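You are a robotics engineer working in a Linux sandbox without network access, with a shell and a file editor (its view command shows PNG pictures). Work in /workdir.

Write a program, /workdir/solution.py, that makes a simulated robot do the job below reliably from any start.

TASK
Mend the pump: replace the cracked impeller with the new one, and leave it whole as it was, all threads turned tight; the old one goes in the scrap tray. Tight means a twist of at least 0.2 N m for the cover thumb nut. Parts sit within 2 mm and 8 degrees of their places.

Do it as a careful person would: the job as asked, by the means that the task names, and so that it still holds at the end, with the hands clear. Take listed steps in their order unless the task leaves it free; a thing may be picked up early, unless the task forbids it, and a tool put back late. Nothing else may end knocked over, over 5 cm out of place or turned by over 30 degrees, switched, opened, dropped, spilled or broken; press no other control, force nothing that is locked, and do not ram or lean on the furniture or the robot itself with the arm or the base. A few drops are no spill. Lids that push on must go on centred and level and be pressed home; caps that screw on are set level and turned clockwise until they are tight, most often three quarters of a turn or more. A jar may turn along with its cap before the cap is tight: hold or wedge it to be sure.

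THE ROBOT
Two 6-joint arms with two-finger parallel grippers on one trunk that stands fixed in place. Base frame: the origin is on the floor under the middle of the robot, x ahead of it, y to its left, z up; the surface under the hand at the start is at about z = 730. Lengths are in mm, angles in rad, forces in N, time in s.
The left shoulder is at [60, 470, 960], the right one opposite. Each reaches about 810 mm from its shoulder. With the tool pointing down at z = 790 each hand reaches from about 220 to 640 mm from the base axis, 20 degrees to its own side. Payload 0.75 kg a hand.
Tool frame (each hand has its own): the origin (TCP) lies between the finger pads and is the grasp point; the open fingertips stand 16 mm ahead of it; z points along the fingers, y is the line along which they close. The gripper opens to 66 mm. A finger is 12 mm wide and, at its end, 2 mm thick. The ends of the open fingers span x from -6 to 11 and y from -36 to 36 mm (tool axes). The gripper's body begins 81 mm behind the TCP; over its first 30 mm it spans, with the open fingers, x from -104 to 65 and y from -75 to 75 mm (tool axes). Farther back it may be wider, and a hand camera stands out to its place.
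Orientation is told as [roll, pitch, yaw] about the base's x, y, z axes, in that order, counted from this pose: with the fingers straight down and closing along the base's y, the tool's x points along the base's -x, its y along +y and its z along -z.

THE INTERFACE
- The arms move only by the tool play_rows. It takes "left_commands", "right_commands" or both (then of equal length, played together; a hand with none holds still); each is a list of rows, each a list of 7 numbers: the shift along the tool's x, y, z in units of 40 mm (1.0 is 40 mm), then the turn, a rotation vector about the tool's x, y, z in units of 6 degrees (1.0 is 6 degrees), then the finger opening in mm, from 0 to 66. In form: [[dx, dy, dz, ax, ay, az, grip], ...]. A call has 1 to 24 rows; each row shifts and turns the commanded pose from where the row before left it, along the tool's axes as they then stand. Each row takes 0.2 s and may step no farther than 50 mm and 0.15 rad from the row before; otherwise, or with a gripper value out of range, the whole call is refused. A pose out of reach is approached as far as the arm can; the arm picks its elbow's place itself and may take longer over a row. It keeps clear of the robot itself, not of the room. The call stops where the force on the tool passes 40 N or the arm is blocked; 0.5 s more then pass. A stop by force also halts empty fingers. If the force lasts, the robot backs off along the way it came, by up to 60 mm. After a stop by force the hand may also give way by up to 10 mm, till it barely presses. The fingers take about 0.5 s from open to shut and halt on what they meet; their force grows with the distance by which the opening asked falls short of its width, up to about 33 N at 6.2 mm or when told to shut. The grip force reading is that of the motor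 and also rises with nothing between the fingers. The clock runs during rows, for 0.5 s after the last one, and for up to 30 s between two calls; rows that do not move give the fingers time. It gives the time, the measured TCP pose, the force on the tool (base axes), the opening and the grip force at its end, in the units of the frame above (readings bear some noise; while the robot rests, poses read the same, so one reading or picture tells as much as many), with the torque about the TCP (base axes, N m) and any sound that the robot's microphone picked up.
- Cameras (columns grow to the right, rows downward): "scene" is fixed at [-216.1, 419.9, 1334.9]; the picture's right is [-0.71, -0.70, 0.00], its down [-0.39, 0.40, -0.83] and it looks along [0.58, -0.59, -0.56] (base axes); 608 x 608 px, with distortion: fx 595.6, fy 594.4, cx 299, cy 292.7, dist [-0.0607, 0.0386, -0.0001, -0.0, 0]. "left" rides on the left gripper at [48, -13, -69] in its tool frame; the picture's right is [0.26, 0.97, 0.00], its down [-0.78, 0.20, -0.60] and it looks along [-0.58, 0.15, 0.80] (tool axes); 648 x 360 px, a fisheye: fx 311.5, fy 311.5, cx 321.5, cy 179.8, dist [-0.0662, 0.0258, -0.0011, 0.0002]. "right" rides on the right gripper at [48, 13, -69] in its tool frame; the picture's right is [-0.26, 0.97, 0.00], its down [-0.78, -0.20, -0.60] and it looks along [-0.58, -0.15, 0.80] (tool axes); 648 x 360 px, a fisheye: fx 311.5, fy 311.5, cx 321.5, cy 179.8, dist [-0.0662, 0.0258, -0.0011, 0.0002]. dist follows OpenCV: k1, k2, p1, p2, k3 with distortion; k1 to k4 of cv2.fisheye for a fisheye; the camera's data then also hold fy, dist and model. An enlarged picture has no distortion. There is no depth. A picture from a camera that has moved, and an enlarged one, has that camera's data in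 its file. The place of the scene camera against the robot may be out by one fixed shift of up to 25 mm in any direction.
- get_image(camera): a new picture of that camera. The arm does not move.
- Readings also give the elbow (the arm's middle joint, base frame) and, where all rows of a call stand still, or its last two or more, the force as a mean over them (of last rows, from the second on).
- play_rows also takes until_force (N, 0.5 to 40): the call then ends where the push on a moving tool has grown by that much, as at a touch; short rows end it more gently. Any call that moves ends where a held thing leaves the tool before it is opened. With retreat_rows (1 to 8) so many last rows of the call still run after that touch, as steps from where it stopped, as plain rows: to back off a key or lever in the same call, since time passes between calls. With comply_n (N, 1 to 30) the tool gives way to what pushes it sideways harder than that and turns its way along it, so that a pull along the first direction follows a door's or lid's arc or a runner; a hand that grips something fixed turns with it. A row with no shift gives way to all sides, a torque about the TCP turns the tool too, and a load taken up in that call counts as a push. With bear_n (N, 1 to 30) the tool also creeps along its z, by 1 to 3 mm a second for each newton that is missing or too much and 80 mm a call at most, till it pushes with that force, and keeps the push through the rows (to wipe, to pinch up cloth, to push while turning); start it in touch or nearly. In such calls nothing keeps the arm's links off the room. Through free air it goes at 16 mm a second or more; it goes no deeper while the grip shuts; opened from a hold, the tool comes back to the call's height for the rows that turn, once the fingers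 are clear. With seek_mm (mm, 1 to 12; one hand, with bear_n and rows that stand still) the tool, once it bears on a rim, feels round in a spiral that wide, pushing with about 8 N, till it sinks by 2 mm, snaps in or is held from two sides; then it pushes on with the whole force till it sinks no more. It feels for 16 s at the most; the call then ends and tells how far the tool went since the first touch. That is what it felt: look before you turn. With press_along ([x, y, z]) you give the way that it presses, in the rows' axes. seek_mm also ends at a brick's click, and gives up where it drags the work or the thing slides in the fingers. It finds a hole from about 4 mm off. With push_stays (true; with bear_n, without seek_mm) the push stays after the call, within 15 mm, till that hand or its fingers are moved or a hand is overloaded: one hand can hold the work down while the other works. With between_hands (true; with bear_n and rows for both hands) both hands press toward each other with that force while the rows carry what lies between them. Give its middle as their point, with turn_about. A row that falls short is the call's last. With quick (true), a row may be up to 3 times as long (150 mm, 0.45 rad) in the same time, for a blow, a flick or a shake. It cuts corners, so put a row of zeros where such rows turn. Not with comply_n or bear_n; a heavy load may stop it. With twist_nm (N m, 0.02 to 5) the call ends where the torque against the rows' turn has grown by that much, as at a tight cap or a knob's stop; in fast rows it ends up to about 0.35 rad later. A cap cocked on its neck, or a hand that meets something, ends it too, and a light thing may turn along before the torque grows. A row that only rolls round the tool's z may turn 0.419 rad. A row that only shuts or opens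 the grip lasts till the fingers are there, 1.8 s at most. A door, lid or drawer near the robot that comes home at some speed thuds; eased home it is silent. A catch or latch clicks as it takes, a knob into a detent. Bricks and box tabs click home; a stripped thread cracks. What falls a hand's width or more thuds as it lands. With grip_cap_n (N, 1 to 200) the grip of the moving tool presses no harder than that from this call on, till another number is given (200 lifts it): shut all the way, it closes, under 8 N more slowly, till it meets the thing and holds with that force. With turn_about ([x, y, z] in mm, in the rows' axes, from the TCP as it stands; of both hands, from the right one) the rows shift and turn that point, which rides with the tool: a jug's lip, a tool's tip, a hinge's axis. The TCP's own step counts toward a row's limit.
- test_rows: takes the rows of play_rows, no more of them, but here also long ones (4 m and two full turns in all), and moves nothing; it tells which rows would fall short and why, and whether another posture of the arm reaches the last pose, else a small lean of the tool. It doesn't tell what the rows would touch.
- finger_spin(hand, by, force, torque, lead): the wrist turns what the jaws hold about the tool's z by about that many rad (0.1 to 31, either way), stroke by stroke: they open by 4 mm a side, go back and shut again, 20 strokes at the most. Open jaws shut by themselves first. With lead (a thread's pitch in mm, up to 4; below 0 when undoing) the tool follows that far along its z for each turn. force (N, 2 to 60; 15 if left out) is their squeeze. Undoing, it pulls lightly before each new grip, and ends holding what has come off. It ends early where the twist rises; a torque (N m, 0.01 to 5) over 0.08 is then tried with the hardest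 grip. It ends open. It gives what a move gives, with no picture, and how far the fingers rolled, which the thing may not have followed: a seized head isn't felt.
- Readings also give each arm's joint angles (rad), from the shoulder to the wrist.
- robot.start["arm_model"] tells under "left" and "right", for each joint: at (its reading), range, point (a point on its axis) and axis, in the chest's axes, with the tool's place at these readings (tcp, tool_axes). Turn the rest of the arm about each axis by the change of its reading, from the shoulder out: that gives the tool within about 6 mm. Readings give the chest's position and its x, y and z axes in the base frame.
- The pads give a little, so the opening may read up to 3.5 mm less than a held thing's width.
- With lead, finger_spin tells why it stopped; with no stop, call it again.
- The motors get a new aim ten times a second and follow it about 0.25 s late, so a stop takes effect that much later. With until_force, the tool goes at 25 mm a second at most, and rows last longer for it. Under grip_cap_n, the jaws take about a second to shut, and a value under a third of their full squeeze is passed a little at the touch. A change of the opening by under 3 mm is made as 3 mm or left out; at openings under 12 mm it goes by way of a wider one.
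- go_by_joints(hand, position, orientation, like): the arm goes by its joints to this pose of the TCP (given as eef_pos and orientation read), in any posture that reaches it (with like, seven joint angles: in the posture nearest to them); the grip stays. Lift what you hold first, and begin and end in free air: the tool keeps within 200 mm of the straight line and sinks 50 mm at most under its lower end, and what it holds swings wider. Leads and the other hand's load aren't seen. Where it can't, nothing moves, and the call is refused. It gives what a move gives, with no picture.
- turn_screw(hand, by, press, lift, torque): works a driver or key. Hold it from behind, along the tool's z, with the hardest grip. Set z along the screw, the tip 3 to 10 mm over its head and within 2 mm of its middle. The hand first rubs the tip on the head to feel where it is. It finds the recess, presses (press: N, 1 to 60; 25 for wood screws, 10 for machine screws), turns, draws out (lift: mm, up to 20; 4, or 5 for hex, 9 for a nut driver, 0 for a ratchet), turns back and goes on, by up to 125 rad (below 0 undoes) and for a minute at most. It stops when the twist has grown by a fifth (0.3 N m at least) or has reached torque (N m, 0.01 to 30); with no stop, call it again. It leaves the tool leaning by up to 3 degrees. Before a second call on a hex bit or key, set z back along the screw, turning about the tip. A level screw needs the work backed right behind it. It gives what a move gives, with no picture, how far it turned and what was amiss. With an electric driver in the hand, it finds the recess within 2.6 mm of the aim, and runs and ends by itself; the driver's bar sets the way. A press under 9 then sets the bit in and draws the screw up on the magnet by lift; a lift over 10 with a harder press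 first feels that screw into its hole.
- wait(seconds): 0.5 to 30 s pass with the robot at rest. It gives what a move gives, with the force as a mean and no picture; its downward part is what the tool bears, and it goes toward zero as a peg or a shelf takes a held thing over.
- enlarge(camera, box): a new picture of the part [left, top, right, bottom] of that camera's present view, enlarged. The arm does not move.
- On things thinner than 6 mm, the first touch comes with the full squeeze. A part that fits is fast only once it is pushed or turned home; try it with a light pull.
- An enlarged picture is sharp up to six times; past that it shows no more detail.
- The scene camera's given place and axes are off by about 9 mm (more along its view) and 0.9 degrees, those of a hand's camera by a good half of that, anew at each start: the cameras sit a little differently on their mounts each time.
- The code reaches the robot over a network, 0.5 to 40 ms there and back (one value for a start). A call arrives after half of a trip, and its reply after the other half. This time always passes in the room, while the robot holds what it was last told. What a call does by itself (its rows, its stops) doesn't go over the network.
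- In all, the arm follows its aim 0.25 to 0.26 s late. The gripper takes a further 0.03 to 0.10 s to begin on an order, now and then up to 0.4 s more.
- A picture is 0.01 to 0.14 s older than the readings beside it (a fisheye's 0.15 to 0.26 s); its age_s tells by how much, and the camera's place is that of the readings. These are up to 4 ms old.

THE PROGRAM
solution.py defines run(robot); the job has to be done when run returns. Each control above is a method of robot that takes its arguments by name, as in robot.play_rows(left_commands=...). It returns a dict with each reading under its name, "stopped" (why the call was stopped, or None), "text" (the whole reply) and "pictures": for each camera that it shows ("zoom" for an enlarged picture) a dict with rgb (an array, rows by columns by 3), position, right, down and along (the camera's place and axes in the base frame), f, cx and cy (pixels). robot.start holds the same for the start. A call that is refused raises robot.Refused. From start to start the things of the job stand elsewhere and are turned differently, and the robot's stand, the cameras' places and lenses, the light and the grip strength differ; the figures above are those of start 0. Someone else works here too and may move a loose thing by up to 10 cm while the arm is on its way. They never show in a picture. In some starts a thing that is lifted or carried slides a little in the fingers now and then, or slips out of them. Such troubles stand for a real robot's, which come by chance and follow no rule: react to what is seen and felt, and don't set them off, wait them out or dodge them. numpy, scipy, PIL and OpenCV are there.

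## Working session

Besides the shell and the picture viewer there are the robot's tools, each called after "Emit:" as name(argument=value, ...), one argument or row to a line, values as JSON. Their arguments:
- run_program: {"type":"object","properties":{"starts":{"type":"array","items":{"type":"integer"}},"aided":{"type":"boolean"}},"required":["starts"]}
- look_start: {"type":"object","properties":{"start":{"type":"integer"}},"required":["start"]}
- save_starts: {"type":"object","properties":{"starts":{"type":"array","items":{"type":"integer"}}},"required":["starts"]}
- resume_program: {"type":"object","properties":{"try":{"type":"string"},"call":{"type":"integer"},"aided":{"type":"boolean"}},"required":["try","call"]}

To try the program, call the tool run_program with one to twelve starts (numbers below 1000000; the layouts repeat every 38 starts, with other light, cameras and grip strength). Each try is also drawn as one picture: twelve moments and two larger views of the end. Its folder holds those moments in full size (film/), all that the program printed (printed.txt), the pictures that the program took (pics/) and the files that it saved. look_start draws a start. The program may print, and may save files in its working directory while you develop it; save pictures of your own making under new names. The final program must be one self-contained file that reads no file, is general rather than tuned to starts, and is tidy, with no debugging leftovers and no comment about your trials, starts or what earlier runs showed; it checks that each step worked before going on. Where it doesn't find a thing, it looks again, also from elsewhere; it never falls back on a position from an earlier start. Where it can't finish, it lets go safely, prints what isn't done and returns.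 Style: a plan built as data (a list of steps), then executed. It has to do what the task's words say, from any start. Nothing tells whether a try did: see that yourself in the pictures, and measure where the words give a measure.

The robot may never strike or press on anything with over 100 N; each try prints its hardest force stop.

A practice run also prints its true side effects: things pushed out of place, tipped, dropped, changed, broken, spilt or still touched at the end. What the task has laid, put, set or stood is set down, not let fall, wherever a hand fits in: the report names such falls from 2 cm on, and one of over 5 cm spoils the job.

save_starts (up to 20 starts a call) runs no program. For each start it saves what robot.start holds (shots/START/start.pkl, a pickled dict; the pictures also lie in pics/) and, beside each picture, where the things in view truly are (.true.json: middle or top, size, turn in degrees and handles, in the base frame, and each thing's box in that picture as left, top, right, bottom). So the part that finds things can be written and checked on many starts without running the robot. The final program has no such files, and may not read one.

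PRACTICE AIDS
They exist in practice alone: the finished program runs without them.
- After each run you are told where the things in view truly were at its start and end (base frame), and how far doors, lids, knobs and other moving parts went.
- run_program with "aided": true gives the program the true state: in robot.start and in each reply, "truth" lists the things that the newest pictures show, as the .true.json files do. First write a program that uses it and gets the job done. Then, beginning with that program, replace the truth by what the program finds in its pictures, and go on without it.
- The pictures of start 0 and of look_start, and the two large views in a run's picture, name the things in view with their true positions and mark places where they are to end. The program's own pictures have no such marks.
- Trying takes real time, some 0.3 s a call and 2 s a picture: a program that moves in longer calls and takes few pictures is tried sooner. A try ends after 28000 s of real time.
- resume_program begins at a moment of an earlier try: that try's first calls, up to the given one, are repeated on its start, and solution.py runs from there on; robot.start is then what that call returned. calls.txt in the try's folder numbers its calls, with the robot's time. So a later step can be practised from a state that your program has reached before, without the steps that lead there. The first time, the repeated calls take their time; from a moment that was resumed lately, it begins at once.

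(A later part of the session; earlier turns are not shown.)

```bash
cd /workdir && cat src/a_geom.py src/b_shapes.py src/c_pics.py
```

```text
import copy
from contextlib import suppress
from dataclasses import dataclass
from itertools import islice, product

import cv2
import numpy as np
from scipy.ndimage import gaussian_filter1d
from scipy.optimize import least_squares
from scipy.spatial import ConvexHull
from scipy.spatial.transform import Rotation

# ---------------------------------------------------------------- poses

UP = np.array([0.0, 0.0, 1.0])
FINGERS_DOWN = np.diag([-1.0, 1.0, -1.0])
WRIST = 200.0               # how far the wrist is behind the TCP


def turn(vector):
    return Rotation.from_rotvec(vector).as_matrix()


def turn_of(matrix):
    return Rotation.from_matrix(matrix[:3, :3]).as_rotvec()


def frame(place=(0, 0, 0), axes=None):
    pose = np.eye(4)
    pose[:3, 3] = place
    if axes is not None:
        pose[:3, :3] = axes
    return pose


def upright(place, yaw=0.0):
    return frame(place, turn(UP * yaw))


def tipped(tilt):
    return frame(axes=turn([0, tilt, 0]))


def nudge(six):
    """The pose that shifts by six[:3] and turns by six[3:]."""
    return frame(six[:3], turn(six[3:]))


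def six_of(pose):
    return np.r_[pose[:3, 3], turn_of(pose)]


def inv(pose):
    return frame(-pose[:3, :3].T @ pose[:3, 3], pose[:3, :3].T)


def carry(pose, points):
    return np.asarray(points, float) @ pose[:3, :3].T + pose[:3, 3]


def carry_each(poses, points):
    return points @ poses[:, :3, :3].swapaxes(1, 2) + poses[:, None, :3, 3]


def raised(pose, height):
    return frame(UP * height) @ pose


def unit(v):
    return v / (np.linalg.norm(v, axis=-1, keepdims=True) + 1e-12)


def yaw_of(pose):
    return np.arctan2(-pose[..., 0, 1], pose[..., 1, 1])


def tilt_of(pose):
    return np.arccos(np.clip(pose[..., 2, 2], -1, 1))


def wrap(angle, period=2 * np.pi):
    return (angle + period / 2) % period - period / 2


def around(point, reach):
    """An area, as its two corners."""
    return point[:2] + np.outer([-1, 1], np.broadcast_to(reach, 2))


def inside(points, area):
    return np.all((points[..., :2] >= area[0]) & (points[..., :2] <= area[1]), -1)


def spread(mm, degrees):
    """Standard deviations of a pose, from one or three lengths and angles."""
    return np.r_[np.broadcast_to(mm, 3), np.radians(np.broadcast_to(degrees, 3))]


def pointing_down(place, yaw, lean=0.0):
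    """A tool pose with the fingers down, or leaning forward about their closing line."""
    return upright(place, yaw) @ tipped(-lean) @ frame(axes=FINGERS_DOWN)


def wrist_of(tool):
    return tool[..., :3, 3] - WRIST * tool[..., :3, 2]


# ---------------------------------------------------------------- shapes

# Steel looks grey or glares, a mirror may look like anything, shade is darker than what is round it, busy is uneven.
GREY, BRASS, BLUE, RED, DARK, STEEL, MIRROR, SHADE, BUSY, LIGHT = range(10)


def circle(radius, at=(0, 0), sides=32):
    angles = (np.arange(sides) + 0.5) * 2 * np.pi / sides
    return np.c_[np.cos(angles), np.sin(angles)] * radius + at


def hull(*outlines):
    points = np.vstack(outlines)
    return points[ConvexHull(points).vertices]


def oblong(half_x, half_y, radius):
    return hull(*[circle(radius, (sx * (half_x - radius), sy * (half_y - radius)), 12)
                  for sx in (-1, 1) for sy in (-1, 1)])


class Solid:
    """A convex solid between two outlines, with points sampled along its edges."""

    def __init__(self, colour, outline, low, high, top=None, pose=np.eye(4), sure=1.0, step=1.5, bore=None):
        """sure: the weight of its edges; bore: the radius and floor of a hole down the z axis."""
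        count = len(outline)
        a = carry(pose, np.c_[outline, np.full(count, low)])
        b = carry(pose, np.c_[outline if top is None else top, np.full(count, high)])
        a2, b2 = np.roll(a, -1, 0), np.roll(b, -1, 0)
        sides = unit(np.cross(a2 - a, b - a))
        lid = np.tile(pose[:3, 2], (count, 1))
        self.colour, self.bore, self.middle = colour, bore, np.mean([a, b], (0, 1))
        self.radius = np.linalg.norm([a, b] - self.middle, axis=2).max()
        self.normals = np.vstack([sides, lid[0], -lid[0]])
        self.offsets = np.sum(self.normals * np.vstack([a, b[0], a[0]]), 1)
        edges = zip(np.vstack([a, b, a]), np.vstack([a2, b2, b]), np.vstack([sides] * 3),
                    np.vstack([-lid, lid, np.roll(sides, 1, 0)]))
        samples = []
        for start, end, face1, face2 in edges:
            length = np.linalg.norm(end - start)
            n = max(1, round(length / step))
            for k in range(n):
                samples.append(np.r_[start + (end - start) * (k + 0.5) / n, (end - start) / length,
                                     face1, face2, sure * length / n / step])
        self.samples = np.array(samples)

    def may_meet(self, origin, rays):
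        """Which of the rays pass through the ball round this solid."""
        away = self.middle - origin
        tangent = away @ away - self.radius ** 2
        return np.flatnonzero(rays @ away > (tangent ** 0.5 if tangent > 0 else -np.inf))

    def cast(self, origin, rays):
        """The distance along each ray to this solid (infinite where it misses)."""
        slope = self.normals @ rays.T
        slope[np.abs(slope) < 1e-9] = 1e-9
        reach = (self.offsets - self.normals @ origin)[:, None] / slope
        enter = np.where(slope < 0, reach, -np.inf).max(0)
        leave = np.where(slope > 0, reach, np.inf).min(0)
        if self.bore:
            radius, floor = self.bore
            a, b, c = np.sum(rays[:, :2] ** 2, 1) + 1e-9, rays[:, :2] @ origin[:2], origin[:2] @ origin[:2]
            half = np.sqrt(np.maximum(b * b - a * (c - radius ** 2), 0)) / a
            beyond = np.minimum(half - b / a, (floor - origin[2]) / np.minimum(rays[:, 2], -1e-9))
            enter = np.where(np.abs(enter + b / a) < half, beyond, enter)
        return np.where((enter < leave) & (enter > 0), enter, np.inf)


def placed(solids, pose):
    """Copies of solids, moved (or squashed) by a matrix."""
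    copies, back = [copy.copy(solid) for solid in solids], np.linalg.inv(pose)[:3, :3]
    for solid in copies:
        points, ways, face1, face2, sure = np.split(solid.samples, [3, 6, 9, 12], 1)
        solid.samples = np.c_[carry(pose, points), ways @ pose[:3, :3].T, unit(face1 @ back), unit(face2 @ back), sure]
        solid.middle, solid.normals = carry(pose, solid.middle), solid.normals @ back
        solid.offsets = solid.offsets + solid.normals @ pose[:3, 3]
    return copies


def cast(bodies, rays):
    """Distance to, and colour of, what rays from a camera meet among (solids, pose) pairs."""
    distance, colour = np.full(len(rays), np.inf), np.full(len(rays), GREY)
    for solids, pose in bodies:
        origin, local = inv(pose)[:3, 3], rays @ pose[:3, :3]
        for solid in solids:
            aimed = solid.may_meet(origin, local)
            if len(aimed):
                hit = solid.cast(origin, local[aimed])
                nearer = hit < distance[aimed]
                distance[aimed[nearer]], colour[aimed[nearer]] = hit[nearer], solid.colour
    return distance, colour


# ---------------------------------------------------------------- pictures


def ramp(x, low, high):
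    return np.clip((x - low) / (high - low), 0, 1)


class Picture:
    """A white-balanced picture, its lens, and how much each pixel shows of each colour."""

    def __init__(self, data):
        self.pose = frame(data["position"], Rotation.from_matrix(
            np.c_[data["right"], data["down"], data["along"]]).as_matrix())
        self.focal = np.array([data["f"], data.get("fy", data["f"])])
        self.centre = np.array([data["cx"], data["cy"]]) - 0.5
        self.size = np.array(data["rgb"].shape[1::-1])
        self.slants = np.linspace(0, 1.35, 1400)
        k = data.get("dist", np.zeros(4))
        if data.get("model") == "fisheye":
            self.radii = self.slants * np.polyval([k[3], k[2], k[1], k[0], 1], self.slants ** 2)
        else:
            self.radii = np.tan(self.slants) * np.polyval([k[1], k[0], 1], np.tan(self.slants) ** 2)
        self.rgb = self.balance(data["rgb"].astype(np.float32))
        r, g, b = np.moveaxis(cv2.GaussianBlur(self.rgb, (0, 0), 0.7), 2, 0)
        top = np.maximum(np.maximum(r, g), b)
        red = ramp((r - g) / (top + 0.1), 0.42, 0.58) * ramp((g - b) / (top + 0.1), 0.25, 0.12)
        brass = ramp((np.minimum(r, g) - b) / (top + 0.1), 0.12, 0.3) * (1 - red)
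        blue = ramp((b - r) / (top + 0.1), 0.12, 0.3)
        plain = np.clip(1 - red - brass - blue, 0, 1)
        dark = plain * ramp(top, 0.42, 0.22)
        shade = ramp(top / (cv2.dilate(top, np.ones((19, 19))) + 0.01), 0.9, 0.5)
        busy = ramp(cv2.blur(np.abs(top - cv2.blur(top, (7, 7))), (5, 5)), 0.01, 0.04)
        steel = plain - dark
        grey = steel * ramp(cv2.blur(np.float32(data["rgb"].max(2)), (3, 3)), 252, 240)
        self.colours = np.dstack([grey, brass, blue, red, dark, steel, steel, shade, busy, top])
        self.blurred = cv2.GaussianBlur(self.colours, (0, 0), 1.5)
        self.has_pump = False

    @staticmethod
    def balance(rgb):
        """Scale the channels so that the commonest near-grey, the bench, becomes 1."""
        pixels = cv2.blur(rgb, (5, 5))[::4, ::4].reshape(-1, 3) + 1
        top = pixels.max(1)
        pixels = pixels[(top > 70) & (top < 250) & (pixels.min(1) > 0.68 * top)]
        if len(pixels) < 50:
            return rgb / 180
        tints = np.log(pixels[:, [0, 2]] / pixels[:, [1]])
        votes, red, blue = np.histogram2d(*tints.T, 40, [[-0.4, 0.4]] * 2)
        i, j = np.unravel_index(cv2.GaussianBlur(votes, (0, 0), 1.5).argmax(), votes.shape)
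        near = np.linalg.norm(tints - [red[i] + 0.01, blue[j] + 0.01], axis=1) < 0.08
        return rgb / np.median(pixels[near], 0).astype(np.float32)

    def project(self, points):
        """Pixels of points given in the camera's frame."""
        aside = np.linalg.norm(points[..., :2], axis=-1, keepdims=True) + 1e-9
        radius = np.interp(np.arctan2(aside, points[..., 2:]), self.slants, self.radii)
        return points[..., :2] / aside * radius * self.focal + self.centre

    def rays(self, pixels):
        flat = (np.asarray(pixels, float) - self.centre) / self.focal
        radius = np.linalg.norm(flat, axis=-1, keepdims=True) + 1e-9
        slant = np.interp(radius, self.radii, self.slants)
        return np.concatenate([flat / radius * np.sin(slant), np.cos(slant)], -1)

    def shows(self, pixels, margin=3):
        inside = np.all((pixels >= margin) & (pixels <= self.size - 1 - margin), -1)
        return inside & (np.linalg.norm((pixels - self.centre) / self.focal, axis=-1) < 1.02)

    @staticmethod
    def read(image, pixels):
        """Values of an image at a rows-by-columns grid of pixels."""
        pixels = pixels.astype(np.float32)
        return cv2.remap(image, pixels[..., 0], pixels[..., 1], cv2.INTER_LINEAR, None, cv2.BORDER_REPLICATE)


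class Outline:
    """The edges of a body that a picture should show, with the colours on their two sides."""

    def __init__(self, picture, solids, pose, others=()):
        samples = np.vstack([solid.samples for solid in solids])
        points = carry(pose, samples[:, :3])
        sight = unit(points) @ pose[:3, :3]
        front1, front2 = (np.sum(samples[:, k:k + 3] * sight, 1) < 0 for k in (6, 9))
        crease = np.sum(samples[:, 6:9] * samples[:, 9:12], 1) < 0.8
        keep = ((front1 != front2) | (front1 & crease)) & (samples[:, 12] > 0)
        keep &= picture.shows(picture.project(points), -40)
        samples, points = samples[keep], points[keep]
        pixels = picture.project(points)
        along = picture.project(points + 0.1 * samples[:, 3:6] @ pose[:3, :3].T) - pixels
        normals = unit(along) @ [[0, 1], [-1, 0]]
        bodies = [(solids, pose), *others]
        open_view = cast(bodies, unit(points))[0] > np.linalg.norm(points, axis=1) - 0.4
        inner, outer = (cast(bodies, picture.rays(pixels + side * normals))[1] for side in (-1.5, 1.5))
        keep = open_view & (inner != outer)
        self.points, self.pixels, self.normals = samples[keep, :3], pixels[keep], normals[keep]
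        self.inner, self.outer = inner[keep], outer[keep]
        low, high = np.minimum(self.inner, self.outer), np.maximum(self.inner, self.outer)
        self.vague = (high == MIRROR) | ((high == STEEL) & (low == GREY))
        self.weights = np.minimum(np.linalg.norm(along[keep], axis=1) * 5, 1) * samples[keep, 12]

    def evidence(self, picture, pixels, reach):
        """How well each place across each edge looks like that edge."""
        offsets = np.arange(-reach - 4, reach + 4.1, 0.5)
        lines = pixels[:, None] + offsets[:, None] * self.normals[:, None]
        aside = self.normals[:, None] @ [[0, 1], [-1, 0]]
        profile = sum(picture.read(picture.rgb, lines + k * aside) for k in (-1, 0, 1)) / 3
        light = np.clip(profile.max(2).mean(1, keepdims=True), 0.25, 1)
        slope = np.linalg.norm(gaussian_filter1d(profile, 1.6, 1, order=1), axis=2) / light
        colours, rows = picture.read(picture.colours, lines), np.arange(len(pixels))
        contrast = colours[rows, :, self.inner] - colours[rows, :, self.outer]
        contrast = gaussian_filter1d(contrast, 1.5, 1)
        match = np.clip((contrast[:, :-8] - contrast[:, 8:])[:, 4:-4] / 1.2, 0, 1)
        match[self.vague] = 0.5 + match[self.vague] / 2
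        return offsets[8:-8], slope[:, 8:-8], match * picture.shows(lines[:, 8:-8])

    def find(self, picture, pixels, reach):
        """The offset across each edge at which the picture shows it, and how clearly."""
        offsets, slope, match = self.evidence(picture, pixels, reach)
        left, mid, right = slope[:, :-2], slope[:, 1:-1], slope[:, 2:]
        clear = np.sqrt(np.minimum(mid / 0.08, 1)) * match[:, 1:-1] * ((mid >= left) & (mid > right))
        best = (clear * mid ** 0.3 * np.exp(-0.7 * (offsets[1:-1] / reach) ** 2)).argmax(1)
        left, mid, right, clear = (a[np.arange(len(best)), best] for a in (left, mid, right, clear))
        return offsets[1:-1][best] + 0.25 * np.clip((right - left) / (2 * mid - left - right + 1e-9), -1, 1), clear


def slid(picture, solids, pose, others=(), radius=60):
    """How well a body's colours can be laid on the picture's by swinging it about the camera, and that pose."""
    edges = Outline(picture, solids, pose, others)
    shown = picture.shows(edges.pixels)
    if not shown.any():
        return 0.0, pose
    steps = np.arange(-radius, radius + 1, 2.0)
    shifts = np.stack(np.meshgrid(steps, steps), -1).reshape(-1, 2)
    inner, outer = ((edges.pixels + side * 3 * edges.normals)[:, None] + shifts for side in (-1, 1))
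    rows, step = np.arange(len(inner)), picture.read(picture.blurred, inner) - picture.read(picture.blurred, outer)
    score = np.maximum(step[rows, :, edges.inner] - step[rows, :, edges.outer], 0)
    score += edges.vague[:, None] * np.minimum(np.abs(step[..., LIGHT]) / 0.25, 1)
    score = edges.weights @ (score * picture.shows(inner) * picture.shows(outer)) / (edges.weights.sum() + 20)
    middle = edges.pixels[shown].mean(0)
    swing = np.cross(picture.rays(middle), picture.rays(middle + shifts[score.argmax()]))
    return score.max(), frame(axes=turn(swing)) @ pose


def colours_agree(picture, solids, pose, others):
    """Whether a body's colours explain the picture clearly better than those of what would show without it."""
    pixels = picture.project(carry(pose, np.vstack([solid.samples[::5, :3] for solid in solids])))
    pixels = np.stack(np.meshgrid(*np.linspace(pixels.min(0), pixels.max(0), 24).T), -1).reshape(-1, 2)
    (near, own), (far, other) = (cast(bodies, picture.rays(pixels)) for bodies in ([(solids, pose)], others))
    telling = (near < far) & (own != other) & picture.shows(pixels)
    telling &= (own < STEEL) | np.isin(other, (BRASS, BLUE, RED))
    seen, rows = picture.read(picture.colours, pixels[None])[0], np.arange(len(pixels))
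    return np.sum((seen[rows, own] - seen[rows, other] - 0.2) * telling) > -3


def depth_of(picture, bodies):
    """How far the bodies are at every fourth pixel, with their outlines a little widened."""
    pixels = np.stack(np.meshgrid(*[np.arange(0, size, 4) for size in picture.size]), -1)
    depth = cast(bodies, picture.rays(pixels.reshape(-1, 2)))[0].reshape(pixels.shape[:2])
    return cv2.erode(np.float32(np.minimum(depth, 1000)), np.ones((2, 2)))


def plan_view(picture, depth, points, colour):
    """How much of a colour the picture shows at a grid of points, and which of them nothing known hides."""
    pixels = picture.project(points)
    shown = picture.shows(pixels) & (picture.read(depth, pixels / 4) > np.linalg.norm(points, axis=-1) - 25)
    return picture.read(np.ascontiguousarray(picture.colours[..., colour]), pixels) * shown, np.float32(shown)


def likely_places(picture, camera, depth, marks, area, level):
    """Places in an area, the likeliest first, where rings of colour lie as a thing's marks say."""
    rim, size = max(mark[3] for mark in marks), marks[0][3]
    x, y = (np.arange(low - rim, high + rim, 2.0) for low, high in np.transpose(area))
    places = np.stack(np.meshgrid(x, y, [level], indexing="ij"), -1)[:, :, 0]
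    fault = 0
    for colour, height, inner, outer, least, most in marks:
        layer, shown = plan_view(picture, depth, carry(inv(camera), places + UP * height), colour)
        steps = np.arange(-(outer // 2), outer // 2 + 1) * 2
        radii = np.hypot(*np.meshgrid(steps, steps))
        ring = np.float32((radii >= inner) & (radii <= outer))
        layer, shown = (cv2.filter2D(image, -1, ring / ring.sum()) for image in (layer, shown))
        share = layer / (shown + 1e-3)
        fault = fault + np.maximum(least - share, 0) + np.maximum(share - most, 0) + np.maximum(0.5 - shown, 0)
    overhead = unit(camera[:3, 3] - places)[..., 2] > 0.6
    score = cv2.GaussianBlur(np.exp(-6 * fault), (0, 0), size / 8 + 0.3) * inside(places, area) * overhead
    while score.max() > 0.08:
        place = places[np.unravel_index(score.argmax(), score.shape)]
        score[np.linalg.norm(places - place, axis=2) < size + 15] = 0
        yield place


class Fit:
    """The pose of a body in a camera's frame that best lays its edges on the picture's."""

    def __init__(self, picture, solids, guess, doubt, others=(), about=np.eye(4), reaches=(8, 5, 3, 2), start=None):
        """doubt: how far the guess may be out, along the axes of the frame about (body's frame)."""
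        self.pose, self.support, self.seen = guess if start is None else start, 0.0, 0.0
        prior = self.information = np.linalg.inv(doubt if doubt.ndim == 2 else np.diag(doubt ** 2))
        six = six_of(inv(guess @ about) @ self.pose @ about)

        def moved(change):
            return guess @ about @ nudge(change) @ inv(about)

        for reach in reaches:
            edges = Outline(picture, solids, self.pose, others)
            self.edges = edges  #D
            if len(edges.points) < 5:
                break
            offsets, clear = edges.find(picture, edges.pixels, reach)
            targets = np.sum(edges.pixels * edges.normals, 1) + offsets

            def across(change):
                return np.sum(picture.project(carry(moved(change), edges.points)) * edges.normals, 1)

            now = across(six)
            slopes = np.stack([(across(six + step) - now) / step.sum() for step in np.diag(spread(0.01, 0.01))], 1)
            change = np.zeros(6)
            for scale in np.geomspace(reach, max(reach / 5, 0.6), 8):
                misses = targets - now - slopes @ change
                weights = edges.weights * clear / (1 + (misses / scale) ** 2) ** 2 / max(scale, 1.5) ** 2
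                self.information = prior + slopes.T @ (weights[:, None] * slopes)
                change = np.linalg.solve(self.information, slopes.T @ (weights * (targets - now)) - prior @ six)
            six = six + change
            self.pose = moved(six)
            self.misses, self.clear = misses, clear  #D
            found = (clear > 0.25) & (np.abs(misses) < 1.2) & picture.shows(edges.pixels)
            lit = picture.read(picture.blurred, edges.pixels[None])[0, :, LIGHT] > 0.25
            self.seen = edges.weights @ (np.where(found | lit, 1, 0.3) * picture.shows(edges.pixels))
            self.support = edges.weights @ found / max(self.seen, 1)
        self.doubt = np.linalg.inv(self.information)
        self.merit = self.support ** 2 * self.seen
        self.good = self.support > 0.45 and self.seen > 30
        self.sure = self.support > 0.58 and self.seen > 55
```

Emit:
run_program(
  starts=[120,121,122,123,124,125,126,127,128,129],
  aided=false,
)

```text
start 120: the program ran to its end; ended at 707 s after 468 calls; force stops 0; side effects: none; picture: runs/048_start120/film.png
truly, at the start (base frame, mm): new impeller middle [541.0, -96.0, 752.0], turned -111.0 degrees; pump cover middle [450.0, 95.0, 821.0], turned -90.0 degrees; cover thumb nut middle [450.0, 149.0, 822.0], turned -90.0 degrees; cover thumb nut middle [450.0, 41.0, 822.0], turned -90.0 degrees; pump scrap top [440.0, 245.0, 734.0], turned -90.0 degrees; scrap tray middle [440.0, 245.0, 741.0], turned -90.0 degrees; black lead boot middle [525.0, -331.0, 754.0], turned 0.0 degrees
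truly, at the end (base frame, mm): pump cover middle [450.0, 95.0, 821.0], turned -90.0 degrees; cover thumb nut middle [450.0, 149.0, 822.0], turned 161.0 degrees; cover thumb nut middle [450.0, 41.0, 822.0], turned 138.0 degrees; cracked impeller middle [438.0, 241.0, 756.0], turned -75.0 degrees; pump scrap top [440.0, 245.0, 734.0], turned -90.0 degrees; scrap tray middle [440.0, 245.0, 741.0], turned -90.0 degrees; red lead boot middle [525.0, -393.0, 754.0], turned 0.0 degrees; black lead boot middle [525.0, -331.0, 754.0], turned 0.0 degrees; red lead boot middle [525.0, -455.0, 754.0], turned 0.0 degrees
The pump is mended.

start 121: the program ran to its end; ended at 798 s after 539 calls; force stops 0; side effects: none; picture: runs/048_start121/film.png
truly, at the start (base frame, mm): new impeller middle [315.0, -167.0, 752.0], turned -31.0 degrees; pump cover middle [450.0, -105.0, 821.0], turned -90.0 degrees; cover thumb nut middle [450.0, -51.0, 822.0], turned -90.0 degrees; cover thumb nut middle [450.0, -159.0, 822.0], turned -90.0 degrees; pump scrap top [486.0, 42.0, 734.0], turned -52.0 degrees; scrap tray middle [486.0, 42.0, 741.0], turned -52.0 degrees; black lead boot middle [525.0, -531.0, 754.0], turned 0.0 degrees; red lead boot middle [525.0, -593.0, 754.0], turned 0.0 degrees
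truly, at the end (base frame, mm): new impeller middle [450.0, -105.0, 804.0], turned -31.0 degrees; pump cover middle [450.0, -105.0, 821.0], turned -90.0 degrees; cover thumb nut middle [450.0, -51.0, 822.0], turned 108.0 degrees; cover thumb nut middle [450.0, -159.0, 822.0], turned -157.0 degrees; cracked impeller middle [484.0, 38.0, 756.0], turned -52.0 degrees; pump scrap top [486.0, 42.0, 734.0], turned -52.0 degrees; black lead boot middle [525.0, -531.0, 754.0], turned 0.0 degrees; red lead boot middle [525.0, -593.0, 754.0], turned 0.0 degrees
Trying to fit the cover: stopped in row 5 (right hand): the held thing left the tool; the commanded pose is now the measured one.
The pump is mended.

start 122: the program ran to its end; ended at 753 s after 392 calls; force stops 0; side effects: none; picture: runs/048_start122/film.png
truly, at the start (base frame, mm): new impeller middle [473.0, -46.0, 752.0], turned -53.0 degrees; pump cover middle [500.0, 95.0, 821.0], turned -90.0 degrees; cover thumb nut middle [500.0, 149.0, 822.0], turned -90.0 degrees; cover thumb nut middle [500.0, 41.0, 822.0], turned -90.0 degrees; pump scrap top [542.0, 236.0, 734.0], turned 84.0 degrees; black lead boot middle [575.0, -331.0, 754.0], turned 0.0 degrees; scrap tray middle [542.0, 236.0, 741.0], turned 84.0 degrees
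truly, at the end (base frame, mm): new impeller middle [473.0, -46.0, 752.0], turned -53.0 degrees; pump cover middle [406.0, 273.0, 741.0], turned -150.0 degrees; cover thumb nut middle [379.0, 137.0, 737.0], turned 129.0 degrees; cover thumb nut middle [422.0, 198.0, 737.0], turned 69.0 degrees; cracked impeller middle [500.0, 95.0, 804.0], turned -90.0 degrees; pump scrap top [542.0, 236.0, 734.0], turned 84.0 degrees; red lead boot middle [575.0, -393.0, 754.0], turned 0.0 degrees; black lead boot middle [575.0, -331.0, 754.0], turned 0.0 degrees; red lead boot middle [575.0, -455.0, 754.0], turned 0.0 degrees; scrap tray middle [542.0, 236.0, 741.0], turned 84.0 degrees
Trying to put the cracked impeller in the scrap tray: stopped in row 10 (left hand): the held thing left the tool; the commanded pose is now the measured one.
Trying to put the cracked impeller in the scrap tray: a pose is out of reach.
Trying to put the cracked impeller in the scrap tray: a pose is out of reach.
Trying to put the cracked impeller in the scrap tray: a pose is out of reach.
Trying to put the cracked impeller in the scrap tray: a pose is out of reach.
Not done: put the cracked impeller in the scrap tray; fit the new impeller; fit the cover; screw the left thumb nut on tight; screw the right thumb nut on tight; move the hands clear.

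start 123: the program ran to its end; ended at 755 s after 518 calls; force stops 0; side effects: none; picture: runs/048_start123/film.png
truly, at the start (base frame, mm): new impeller middle [405.0, -123.0, 752.0], turned -92.0 degrees; pump cover middle [450.0, -5.0, 821.0], turned -90.0 degrees; cover thumb nut middle [450.0, 49.0, 822.0], turned -90.0 degrees; cover thumb nut middle [450.0, -59.0, 822.0], turned -90.0 degrees; pump scrap top [472.0, 140.0, 734.0], turned 12.0 degrees; scrap tray middle [472.0, 140.0, 741.0], turned 12.0 degrees
truly, at the end (base frame, mm): pump cover middle [450.0, -6.0, 821.0], turned -90.0 degrees; cover thumb nut middle [450.0, 49.0, 822.0], turned 133.0 degrees; cover thumb nut middle [450.0, -59.0, 822.0], turned 94.0 degrees; cracked impeller middle [471.0, 137.0, 756.0], turned -79.0 degrees; pump scrap top [473.0, 139.0, 734.0], turned 12.0 degrees; black lead boot middle [525.0, -431.0, 754.0], turned 0.0 degrees; red lead boot middle [525.0, -493.0, 754.0], turned 0.0 degrees; red lead boot middle [525.0, -555.0, 754.0], turned 0.0 degrees
The pump is mended.

start 124: the program ran to its end; ended at 1031 s after 655 calls; force stops 0; side effects: none; picture: runs/048_start124/film.png
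truly, at the start (base frame, mm): new impeller middle [377.0, -107.0, 752.0], turned -139.0 degrees; pump cover middle [350.0, 45.0, 821.0], turned -90.0 degrees; cover thumb nut middle [350.0, 99.0, 822.0], turned -90.0 degrees; cover thumb nut middle [350.0, -9.0, 822.0], turned -90.0 degrees; pump scrap top [381.0, 188.0, 734.0], turned -166.0 degrees; scrap tray middle [381.0, 188.0, 741.0], turned -166.0 degrees; leaflet middle [643.0, -62.0, 856.0], turned -92.0 degrees; black lead boot middle [425.0, -381.0, 754.0], turned 0.0 degrees; black coil lead middle [540.0, -381.0, 752.0]; red lead boot middle [425.0, -443.0, 754.0], turned 0.0 degrees
truly, at the end (base frame, mm): pump cover middle [350.0, 45.0, 821.0], turned -91.0 degrees; cover thumb nut middle [350.0, 99.0, 822.0], turned 128.0 degrees; cover thumb nut middle [350.0, -9.0, 822.0], turned -139.0 degrees; cracked impeller middle [379.0, 184.0, 756.0], turned -61.0 degrees; pump scrap top [381.0, 188.0, 734.0], turned -167.0 degrees; black lead boot middle [425.0, -381.0, 754.0], turned 0.0 degrees; red lead boot middle [425.0, -443.0, 754.0], turned 0.0 degrees; red lead boot middle [425.0, -505.0, 754.0], turned 0.0 degrees; scrap tray middle [381.0, 188.0, 741.0], turned -167.0 degrees; black coil lead middle [540.0, -381.0, 752.0]; red spark plug lead middle [558.0, -443.0, 750.0]; red spark plug lead middle [558.0, -505.0, 750.0]
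Trying to lay the cover aside: stopped in row 4 (right hand): the held thing left the tool; the commanded pose is now the measured one.
Trying to lay the cover aside: the cover can't be found.
Trying to lay the cover aside: the cover can't be found.
The pump is mended.

start 125: the program ran to its end; ended at 730 s after 489 calls; force stops 0; side effects: none; picture: runs/048_start125/film.png
truly, at the start (base frame, mm): new impeller middle [409.0, -118.0, 752.0], turned -52.0 degrees; pump cover middle [400.0, 45.0, 821.0], turned -90.0 degrees; cover thumb nut middle [400.0, 99.0, 822.0], turned -90.0 degrees; cover thumb nut middle [400.0, -9.0, 822.0], turned -90.0 degrees; pump scrap top [289.0, -95.0, 734.0], turned -1.0 degrees; scrap tray middle [289.0, -95.0, 741.0], turned -1.0 degrees; black lead boot middle [475.0, -381.0, 754.0], turned 0.0 degrees; red lead boot middle [475.0, -443.0, 754.0], turned 0.0 degrees; leaflet middle [660.0, -24.0, 856.0], turned -75.0 degrees; black coil lead middle [590.0, -381.0, 752.0]; red lead boot middle [475.0, -505.0, 754.0], turned 0.0 degrees; red spark plug lead middle [608.0, -443.0, 750.0]
truly, at the end (base frame, mm): pump cover middle [400.0, 44.0, 821.0], turned -90.0 degrees; cover thumb nut middle [400.0, 99.0, 822.0], turned 118.0 degrees; cover thumb nut middle [400.0, -9.0, 822.0], turned 135.0 degrees; cracked impeller middle [289.0, -98.0, 756.0], turned -121.0 degrees; pump scrap top [289.0, -96.0, 734.0], turned 0.0 degrees; black lead boot middle [475.0, -381.0, 754.0], turned 0.0 degrees; red lead boot middle [475.0, -443.0, 754.0], turned 0.0 degrees; red lead boot middle [475.0, -505.0, 754.0], turned 0.0 degrees; scrap tray middle [289.0, -96.0, 741.0], turned 0.0 degrees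; black coil lead middle [590.0, -381.0, 752.0]
The pump is mended.

start 126: the program ran to its end; ended at 687 s after 455 calls; force stops 0; side effects: none; picture: runs/048_start126/film.png
truly, at the start (base frame, mm): new impeller middle [313.0, -19.0, 752.0], turned 4.0 degrees; pump cover middle [350.0, 145.0, 821.0], turned -90.0 degrees; cover thumb nut middle [350.0, 199.0, 822.0], turned -90.0 degrees; cover thumb nut middle [350.0, 91.0, 822.0], turned -90.0 degrees; pump scrap top [340.0, 295.0, 734.0], turned -90.0 degrees; scrap tray middle [340.0, 295.0, 741.0], turned -90.0 degrees; black lead boot middle [425.0, -281.0, 754.0], turned 0.0 degrees; leaflet middle [678.0, 84.0, 856.0], turned -82.0 degrees; red lead boot middle [425.0, -343.0, 754.0], turned 0.0 degrees; black coil lead middle [540.0, -281.0, 752.0]
truly, at the end (base frame, mm): pump cover middle [351.0, 144.0, 821.0], turned -90.0 degrees; cover thumb nut middle [350.0, 199.0, 822.0], turned -1.0 degrees; cover thumb nut middle [350.0, 91.0, 822.0], turned 147.0 degrees; cracked impeller middle [341.0, 295.0, 756.0], turned -74.0 degrees; pump scrap top [340.0, 295.0, 734.0], turned -90.0 degrees; red lead boot middle [425.0, -405.0, 754.0], turned 0.0 degrees; red lead boot middle [425.0, -343.0, 754.0], turned 0.0 degrees; scrap tray middle [340.0, 295.0, 741.0], turned -90.0 degrees; black lead boot middle [425.0, -281.0, 754.0], turned 0.0 degrees; black coil lead middle [540.0, -281.0, 752.0]; red spark plug lead middle [558.0, -405.0, 750.0]; red spark plug lead middle [558.0, -343.0, 750.0]
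The pump is mended.

start 127: the program ran to its end; ended at 757 s after 519 calls; force stops 0; side effects: none; picture: runs/048_start127/film.png
truly, at the start (base frame, mm): new impeller middle [387.0, -110.0, 752.0], turned 43.0 degrees; pump cover middle [350.0, 45.0, 821.0], turned -90.0 degrees; cover thumb nut middle [350.0, 99.0, 822.0], turned -90.0 degrees; cover thumb nut middle [350.0, -9.0, 822.0], turned -90.0 degrees; pump scrap top [340.0, 195.0, 734.0], turned -90.0 degrees; scrap tray middle [340.0, 195.0, 741.0], turned -90.0 degrees; leaflet middle [647.0, 28.0, 856.0], turned -92.0 degrees; black lead boot middle [425.0, -381.0, 754.0], turned 0.0 degrees
truly, at the end (base frame, mm): pump cover middle [351.0, 46.0, 821.0], turned -90.0 degrees; cover thumb nut middle [350.0, 99.0, 822.0], turned -171.0 degrees; cover thumb nut middle [350.0, -9.0, 822.0], turned 78.0 degrees; cracked impeller middle [339.0, 194.0, 756.0], turned -75.0 degrees; pump scrap top [340.0, 194.0, 734.0], turned -90.0 degrees; black lead boot middle [425.0, -381.0, 754.0], turned 0.0 degrees; red lead boot middle [425.0, -443.0, 754.0], turned 0.0 degrees; scrap tray middle [340.0, 194.0, 741.0], turned -90.0 degrees; black coil lead middle [540.0, -381.0, 752.0]; red spark plug lead middle [558.0, -443.0, 750.0]; red spark plug lead middle [558.0, -505.0, 750.0]
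The pump is mended.

start 128: the program ran to its end; ended at 707 s after 468 calls; force stops 0; side effects: none; picture: runs/048_start128/film.png
truly, at the start (base frame, mm): new impeller middle [296.0, 128.0, 752.0], turned -105.0 degrees; pump cover middle [400.0, 95.0, 821.0], turned -90.0 degrees; cover thumb nut middle [400.0, 149.0, 822.0], turned -90.0 degrees; cover thumb nut middle [400.0, 41.0, 822.0], turned -90.0 degrees; pump scrap top [446.0, 231.0, 734.0], turned -177.0 degrees; scrap tray middle [446.0, 231.0, 741.0], turned -177.0 degrees; leaflet middle [693.0, 2.0, 856.0], turned -94.0 degrees; black lead boot middle [475.0, -331.0, 754.0], turned 0.0 degrees; red lead boot middle [475.0, -393.0, 754.0], turned 0.0 degrees; black coil lead middle [590.0, -331.0, 752.0]
truly, at the end (base frame, mm): pump cover middle [401.0, 94.0, 821.0], turned -90.0 degrees; cover thumb nut middle [400.0, 149.0, 822.0], turned 104.0 degrees; cover thumb nut middle [400.0, 41.0, 822.0], turned 24.0 degrees; cracked impeller middle [446.0, 230.0, 756.0], turned -72.0 degrees; pump scrap top [446.0, 231.0, 734.0], turned -177.0 degrees; red lead boot middle [475.0, -393.0, 754.0], turned 0.0 degrees; black lead boot middle [475.0, -331.0, 754.0], turned 0.0 degrees; red lead boot middle [475.0, -455.0, 754.0], turned 0.0 degrees; scrap tray middle [446.0, 231.0, 741.0], turned -177.0 degrees; black coil lead middle [590.0, -331.0, 752.0]; red spark plug lead middle [608.0, -393.0, 750.0]
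The pump is mended.

start 129: the program ran to its end; ended at 746 s after 492 calls; force stops 0; side effects: none; picture: runs/048_start129/film.png
truly, at the start (base frame, mm): new impeller middle [508.0, -63.0, 752.0], turned -98.0 degrees; pump cover middle [400.0, 45.0, 821.0], turned -90.0 degrees; cover thumb nut middle [400.0, 99.0, 822.0], turned -90.0 degrees; cover thumb nut middle [400.0, -9.0, 822.0], turned -90.0 degrees; pump scrap top [350.0, 165.0, 734.0], turned -88.0 degrees; scrap tray middle [350.0, 165.0, 741.0], turned -88.0 degrees; black lead boot middle [475.0, -381.0, 754.0], turned 0.0 degrees; leaflet middle [698.0, 0.0, 856.0], turned -82.0 degrees; red lead boot middle [475.0, -443.0, 754.0], turned 0.0 degrees; black coil lead middle [590.0, -381.0, 752.0]
truly, at the end (base frame, mm): pump cover middle [400.0, 45.0, 821.0], turned -90.0 degrees; cover thumb nut middle [400.0, 99.0, 822.0], turned 122.0 degrees; cover thumb nut middle [400.0, -9.0, 822.0], turned 160.0 degrees; cracked impeller middle [350.0, 164.0, 756.0], turned -103.0 degrees; pump scrap top [350.0, 165.0, 734.0], turned -88.0 degrees; black lead boot middle [475.0, -381.0, 754.0], turned 0.0 degrees; red lead boot middle [475.0, -443.0, 754.0], turned 0.0 degrees; red lead boot middle [475.0, -505.0, 754.0], turned 0.0 degrees; scrap tray middle [350.0, 165.0, 741.0], turned -88.0 degrees; black coil lead middle [590.0, -381.0, 752.0]; red spark plug lead middle [608.0, -443.0, 750.0]
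The pump is mended.
```

View /workdir/runs/048_start122/film.png

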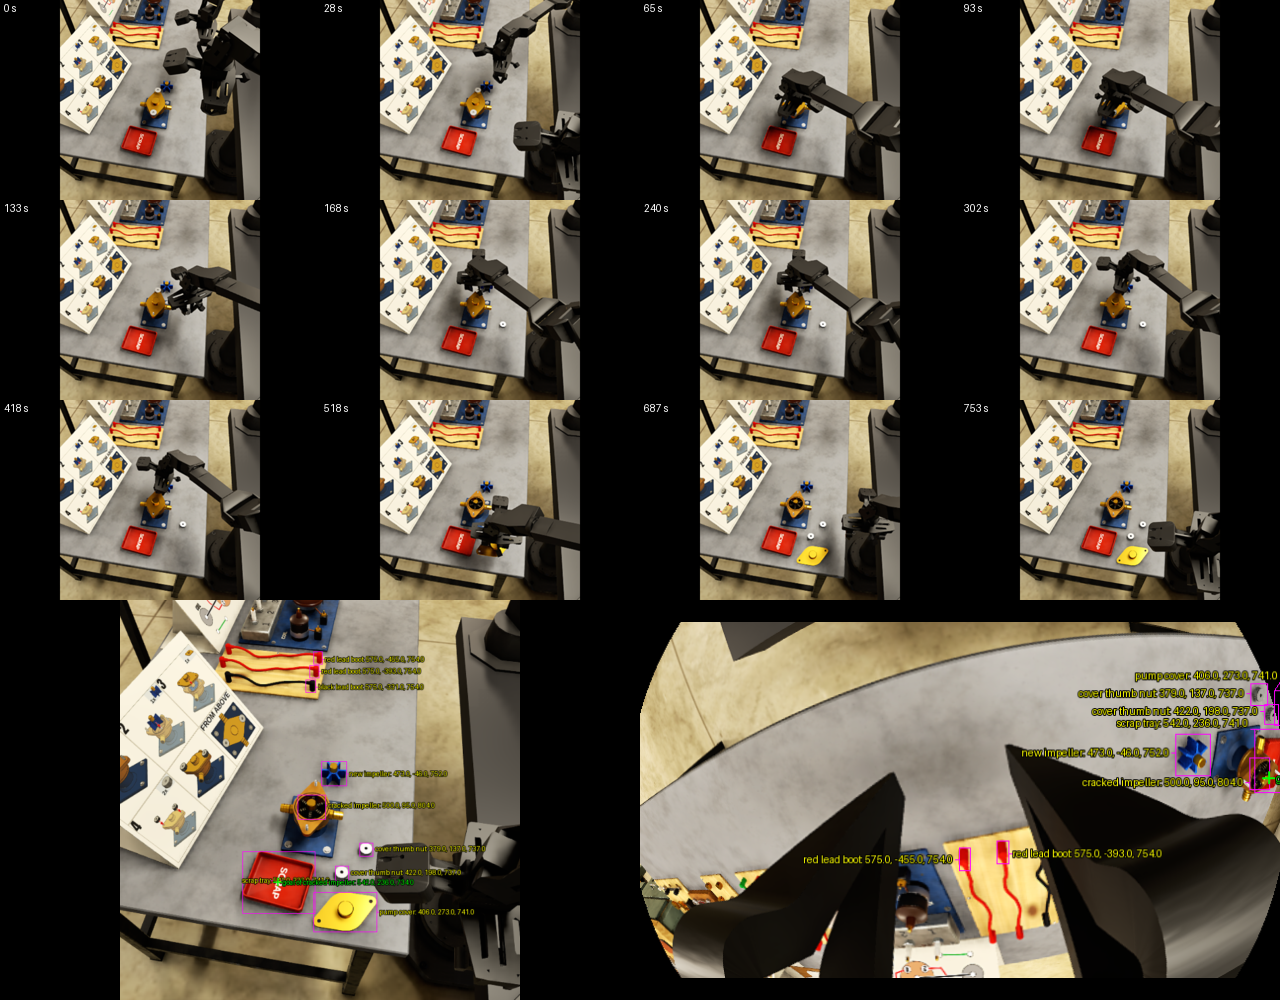

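```bash
cd /workdir; cp solution.py final_v12.py; tail -75 runs/048_start122/calls.txt | tr '\n' ';'; ls runs/048_start122/pics | tail -50 | tr '\n' ' '; ls runs/048_start122
```

```text
318 552.6 s wait;319 553.8 s play_rows;320 555.1 s play_rows;321 556.2 s wait;322 556.2 s get_image;323 563.1 s play_rows;324 564.1 s wait;325 564.1 s get_image;326 571.5 s play_rows;327 572.5 s wait;328 572.5 s get_image;329 581.7 s play_rows;330 582.7 s wait;331 582.8 s get_image;332 594.5 s play_rows;333 595.5 s wait;334 595.5 s get_image;335 605.9 s play_rows;336 607.0 s wait;337 607.0 s get_image;338 615.4 s play_rows;339 616.5 s wait;340 616.5 s get_image;341 624.9 s play_rows;342 627.4 s play_rows;343 628.5 s wait;344 628.5 s get_image;345 636.0 s play_rows;346 637.0 s wait;347 637.0 s get_image;348 643.3 s play_rows;349 644.3 s wait;350 644.4 s get_image;351 652.4 s play_rows;352 656.1 s play_rows;353 657.2 s wait;354 657.2 s get_image;355 668.0 s play_rows;356 669.0 s wait;357 669.1 s get_image;358 676.1 s play_rows;359 677.2 s wait;360 677.2 s get_image;361 686.0 s play_rows;362 687.1 s wait;363 687.1 s get_image;364 694.9 s play_rows;365 698.6 s play_rows;366 699.6 s wait;367 699.7 s get_image;368 709.1 s play_rows;369 710.1 s wait;370 710.2 s get_image;371 719.0 s play_rows;372 719.9 s play_rows;373 721.9 s wait;374 724.0 s wait;375 725.1 s play_rows;376 726.1 s play_rows;377 728.1 s wait;378 730.2 s wait;379 731.3 s play_rows;380 732.3 s play_rows;381 734.3 s wait;382 736.4 s wait;383 737.5 s play_rows;384 738.9 s play_rows;385 740.0 s play_rows;386 740.8 s play_rows;387 742.8 s wait;388 744.9 s wait;389 746.0 s play_rows;390 747.2 s play_rows;391 752.5 s play_rows;392 753.5 s play_rows;312_left.json 312_left.png 319_left.json 319_left.png 323_left.json 323_left.png 326_left.json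 326_left.png 332_left.json 332_left.png 338_left.json 338_left.png 344_left.json 344_left.png 348_left.json 348_left.png 351_left.json 351_left.png 367_left.json 367_left.png 370_left.json 370_left.png 373_left.json 373_left.png 377_left.json 377_left.png 380_left.json 380_left.png 383_left.json 383_left.png 387_left.json 387_left.png 391_right.json 391_right.png 394_right.json 394_right.png 397_right.json 397_right.png 402_left.json 402_left.png 405_left.json 405_left.png 408_left.json 408_left.png 412_left.json 412_left.png 416_right.json 416_right.png 419_right.json 419_right.png calls.txt
film
film.png
pics
printed.txt
solution.py
```

```bash
cd /workdir && cat mont.py; sed -n 300,322p runs/048_start122/calls.txt | tr '\n' ';'; python - <<'EOF'
import cv2,numpy as np
d='runs/048_start122/pics/'
fs=['344_left','348_left','351_left','367_left','370_left','373_left','377_left','380_left','383_left','387_left']
ims=[cv2.putText(cv2.imread(d+f+'.png'),f,(10,25),0,.8,(0,255,255),2) for f in fs]
cv2.imwrite('v/m1.png',np.vstack([np.hstack(ims[i:i+2]) for i in range(0,10,2)]))
EOF
```

```text
import sys,cv2,numpy as np
def mont(files,out,cols,w=None):
    ims=[cv2.imread(f) if isinstance(f,str) else f for f in files]
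    if w: ims=[cv2.resize(i,(w,int(i.shape[0]*w/i.shape[1])),interpolation=cv2.INTER_AREA if w<i.shape[1] else cv2.INTER_CUBIC) for i in ims]
    H=max(i.shape[0] for i in ims);W=max(i.shape[1] for i in ims)
    rows=(len(ims)+cols-1)//cols
    o=np.zeros((rows*H,cols*W,3),np.uint8)
    for k,i in enumerate(ims):
        o[k//cols*H:k//cols*H+i.shape[0],k%cols*W:k%cols*W+i.shape[1]]=i
    cv2.imwrite(out,o)
if __name__=='__main__':
    mont(sys.argv[4:],sys.argv[1],int(sys.argv[2]),int(sys.argv[3]) or None)
300 528.0 s get_image;301 530.0 s play_rows;302 532.1 s play_rows;303 533.1 s wait;304 533.2 s get_image;305 534.6 s play_rows;306 535.7 s wait;307 535.7 s get_image;308 537.4 s play_rows;309 538.5 s play_rows;310 539.7 s play_rows;311 540.8 s play_rows;312 542.0 s play_rows;313 543.1 s play_rows;314 546.1 s play_rows;315 548.1 s wait;316 549.5 s play_rows;317 550.6 s play_rows;318 552.6 s wait;319 553.8 s play_rows;320 555.1 s play_rows;321 556.2 s wait;322 556.2 s get_image;
```

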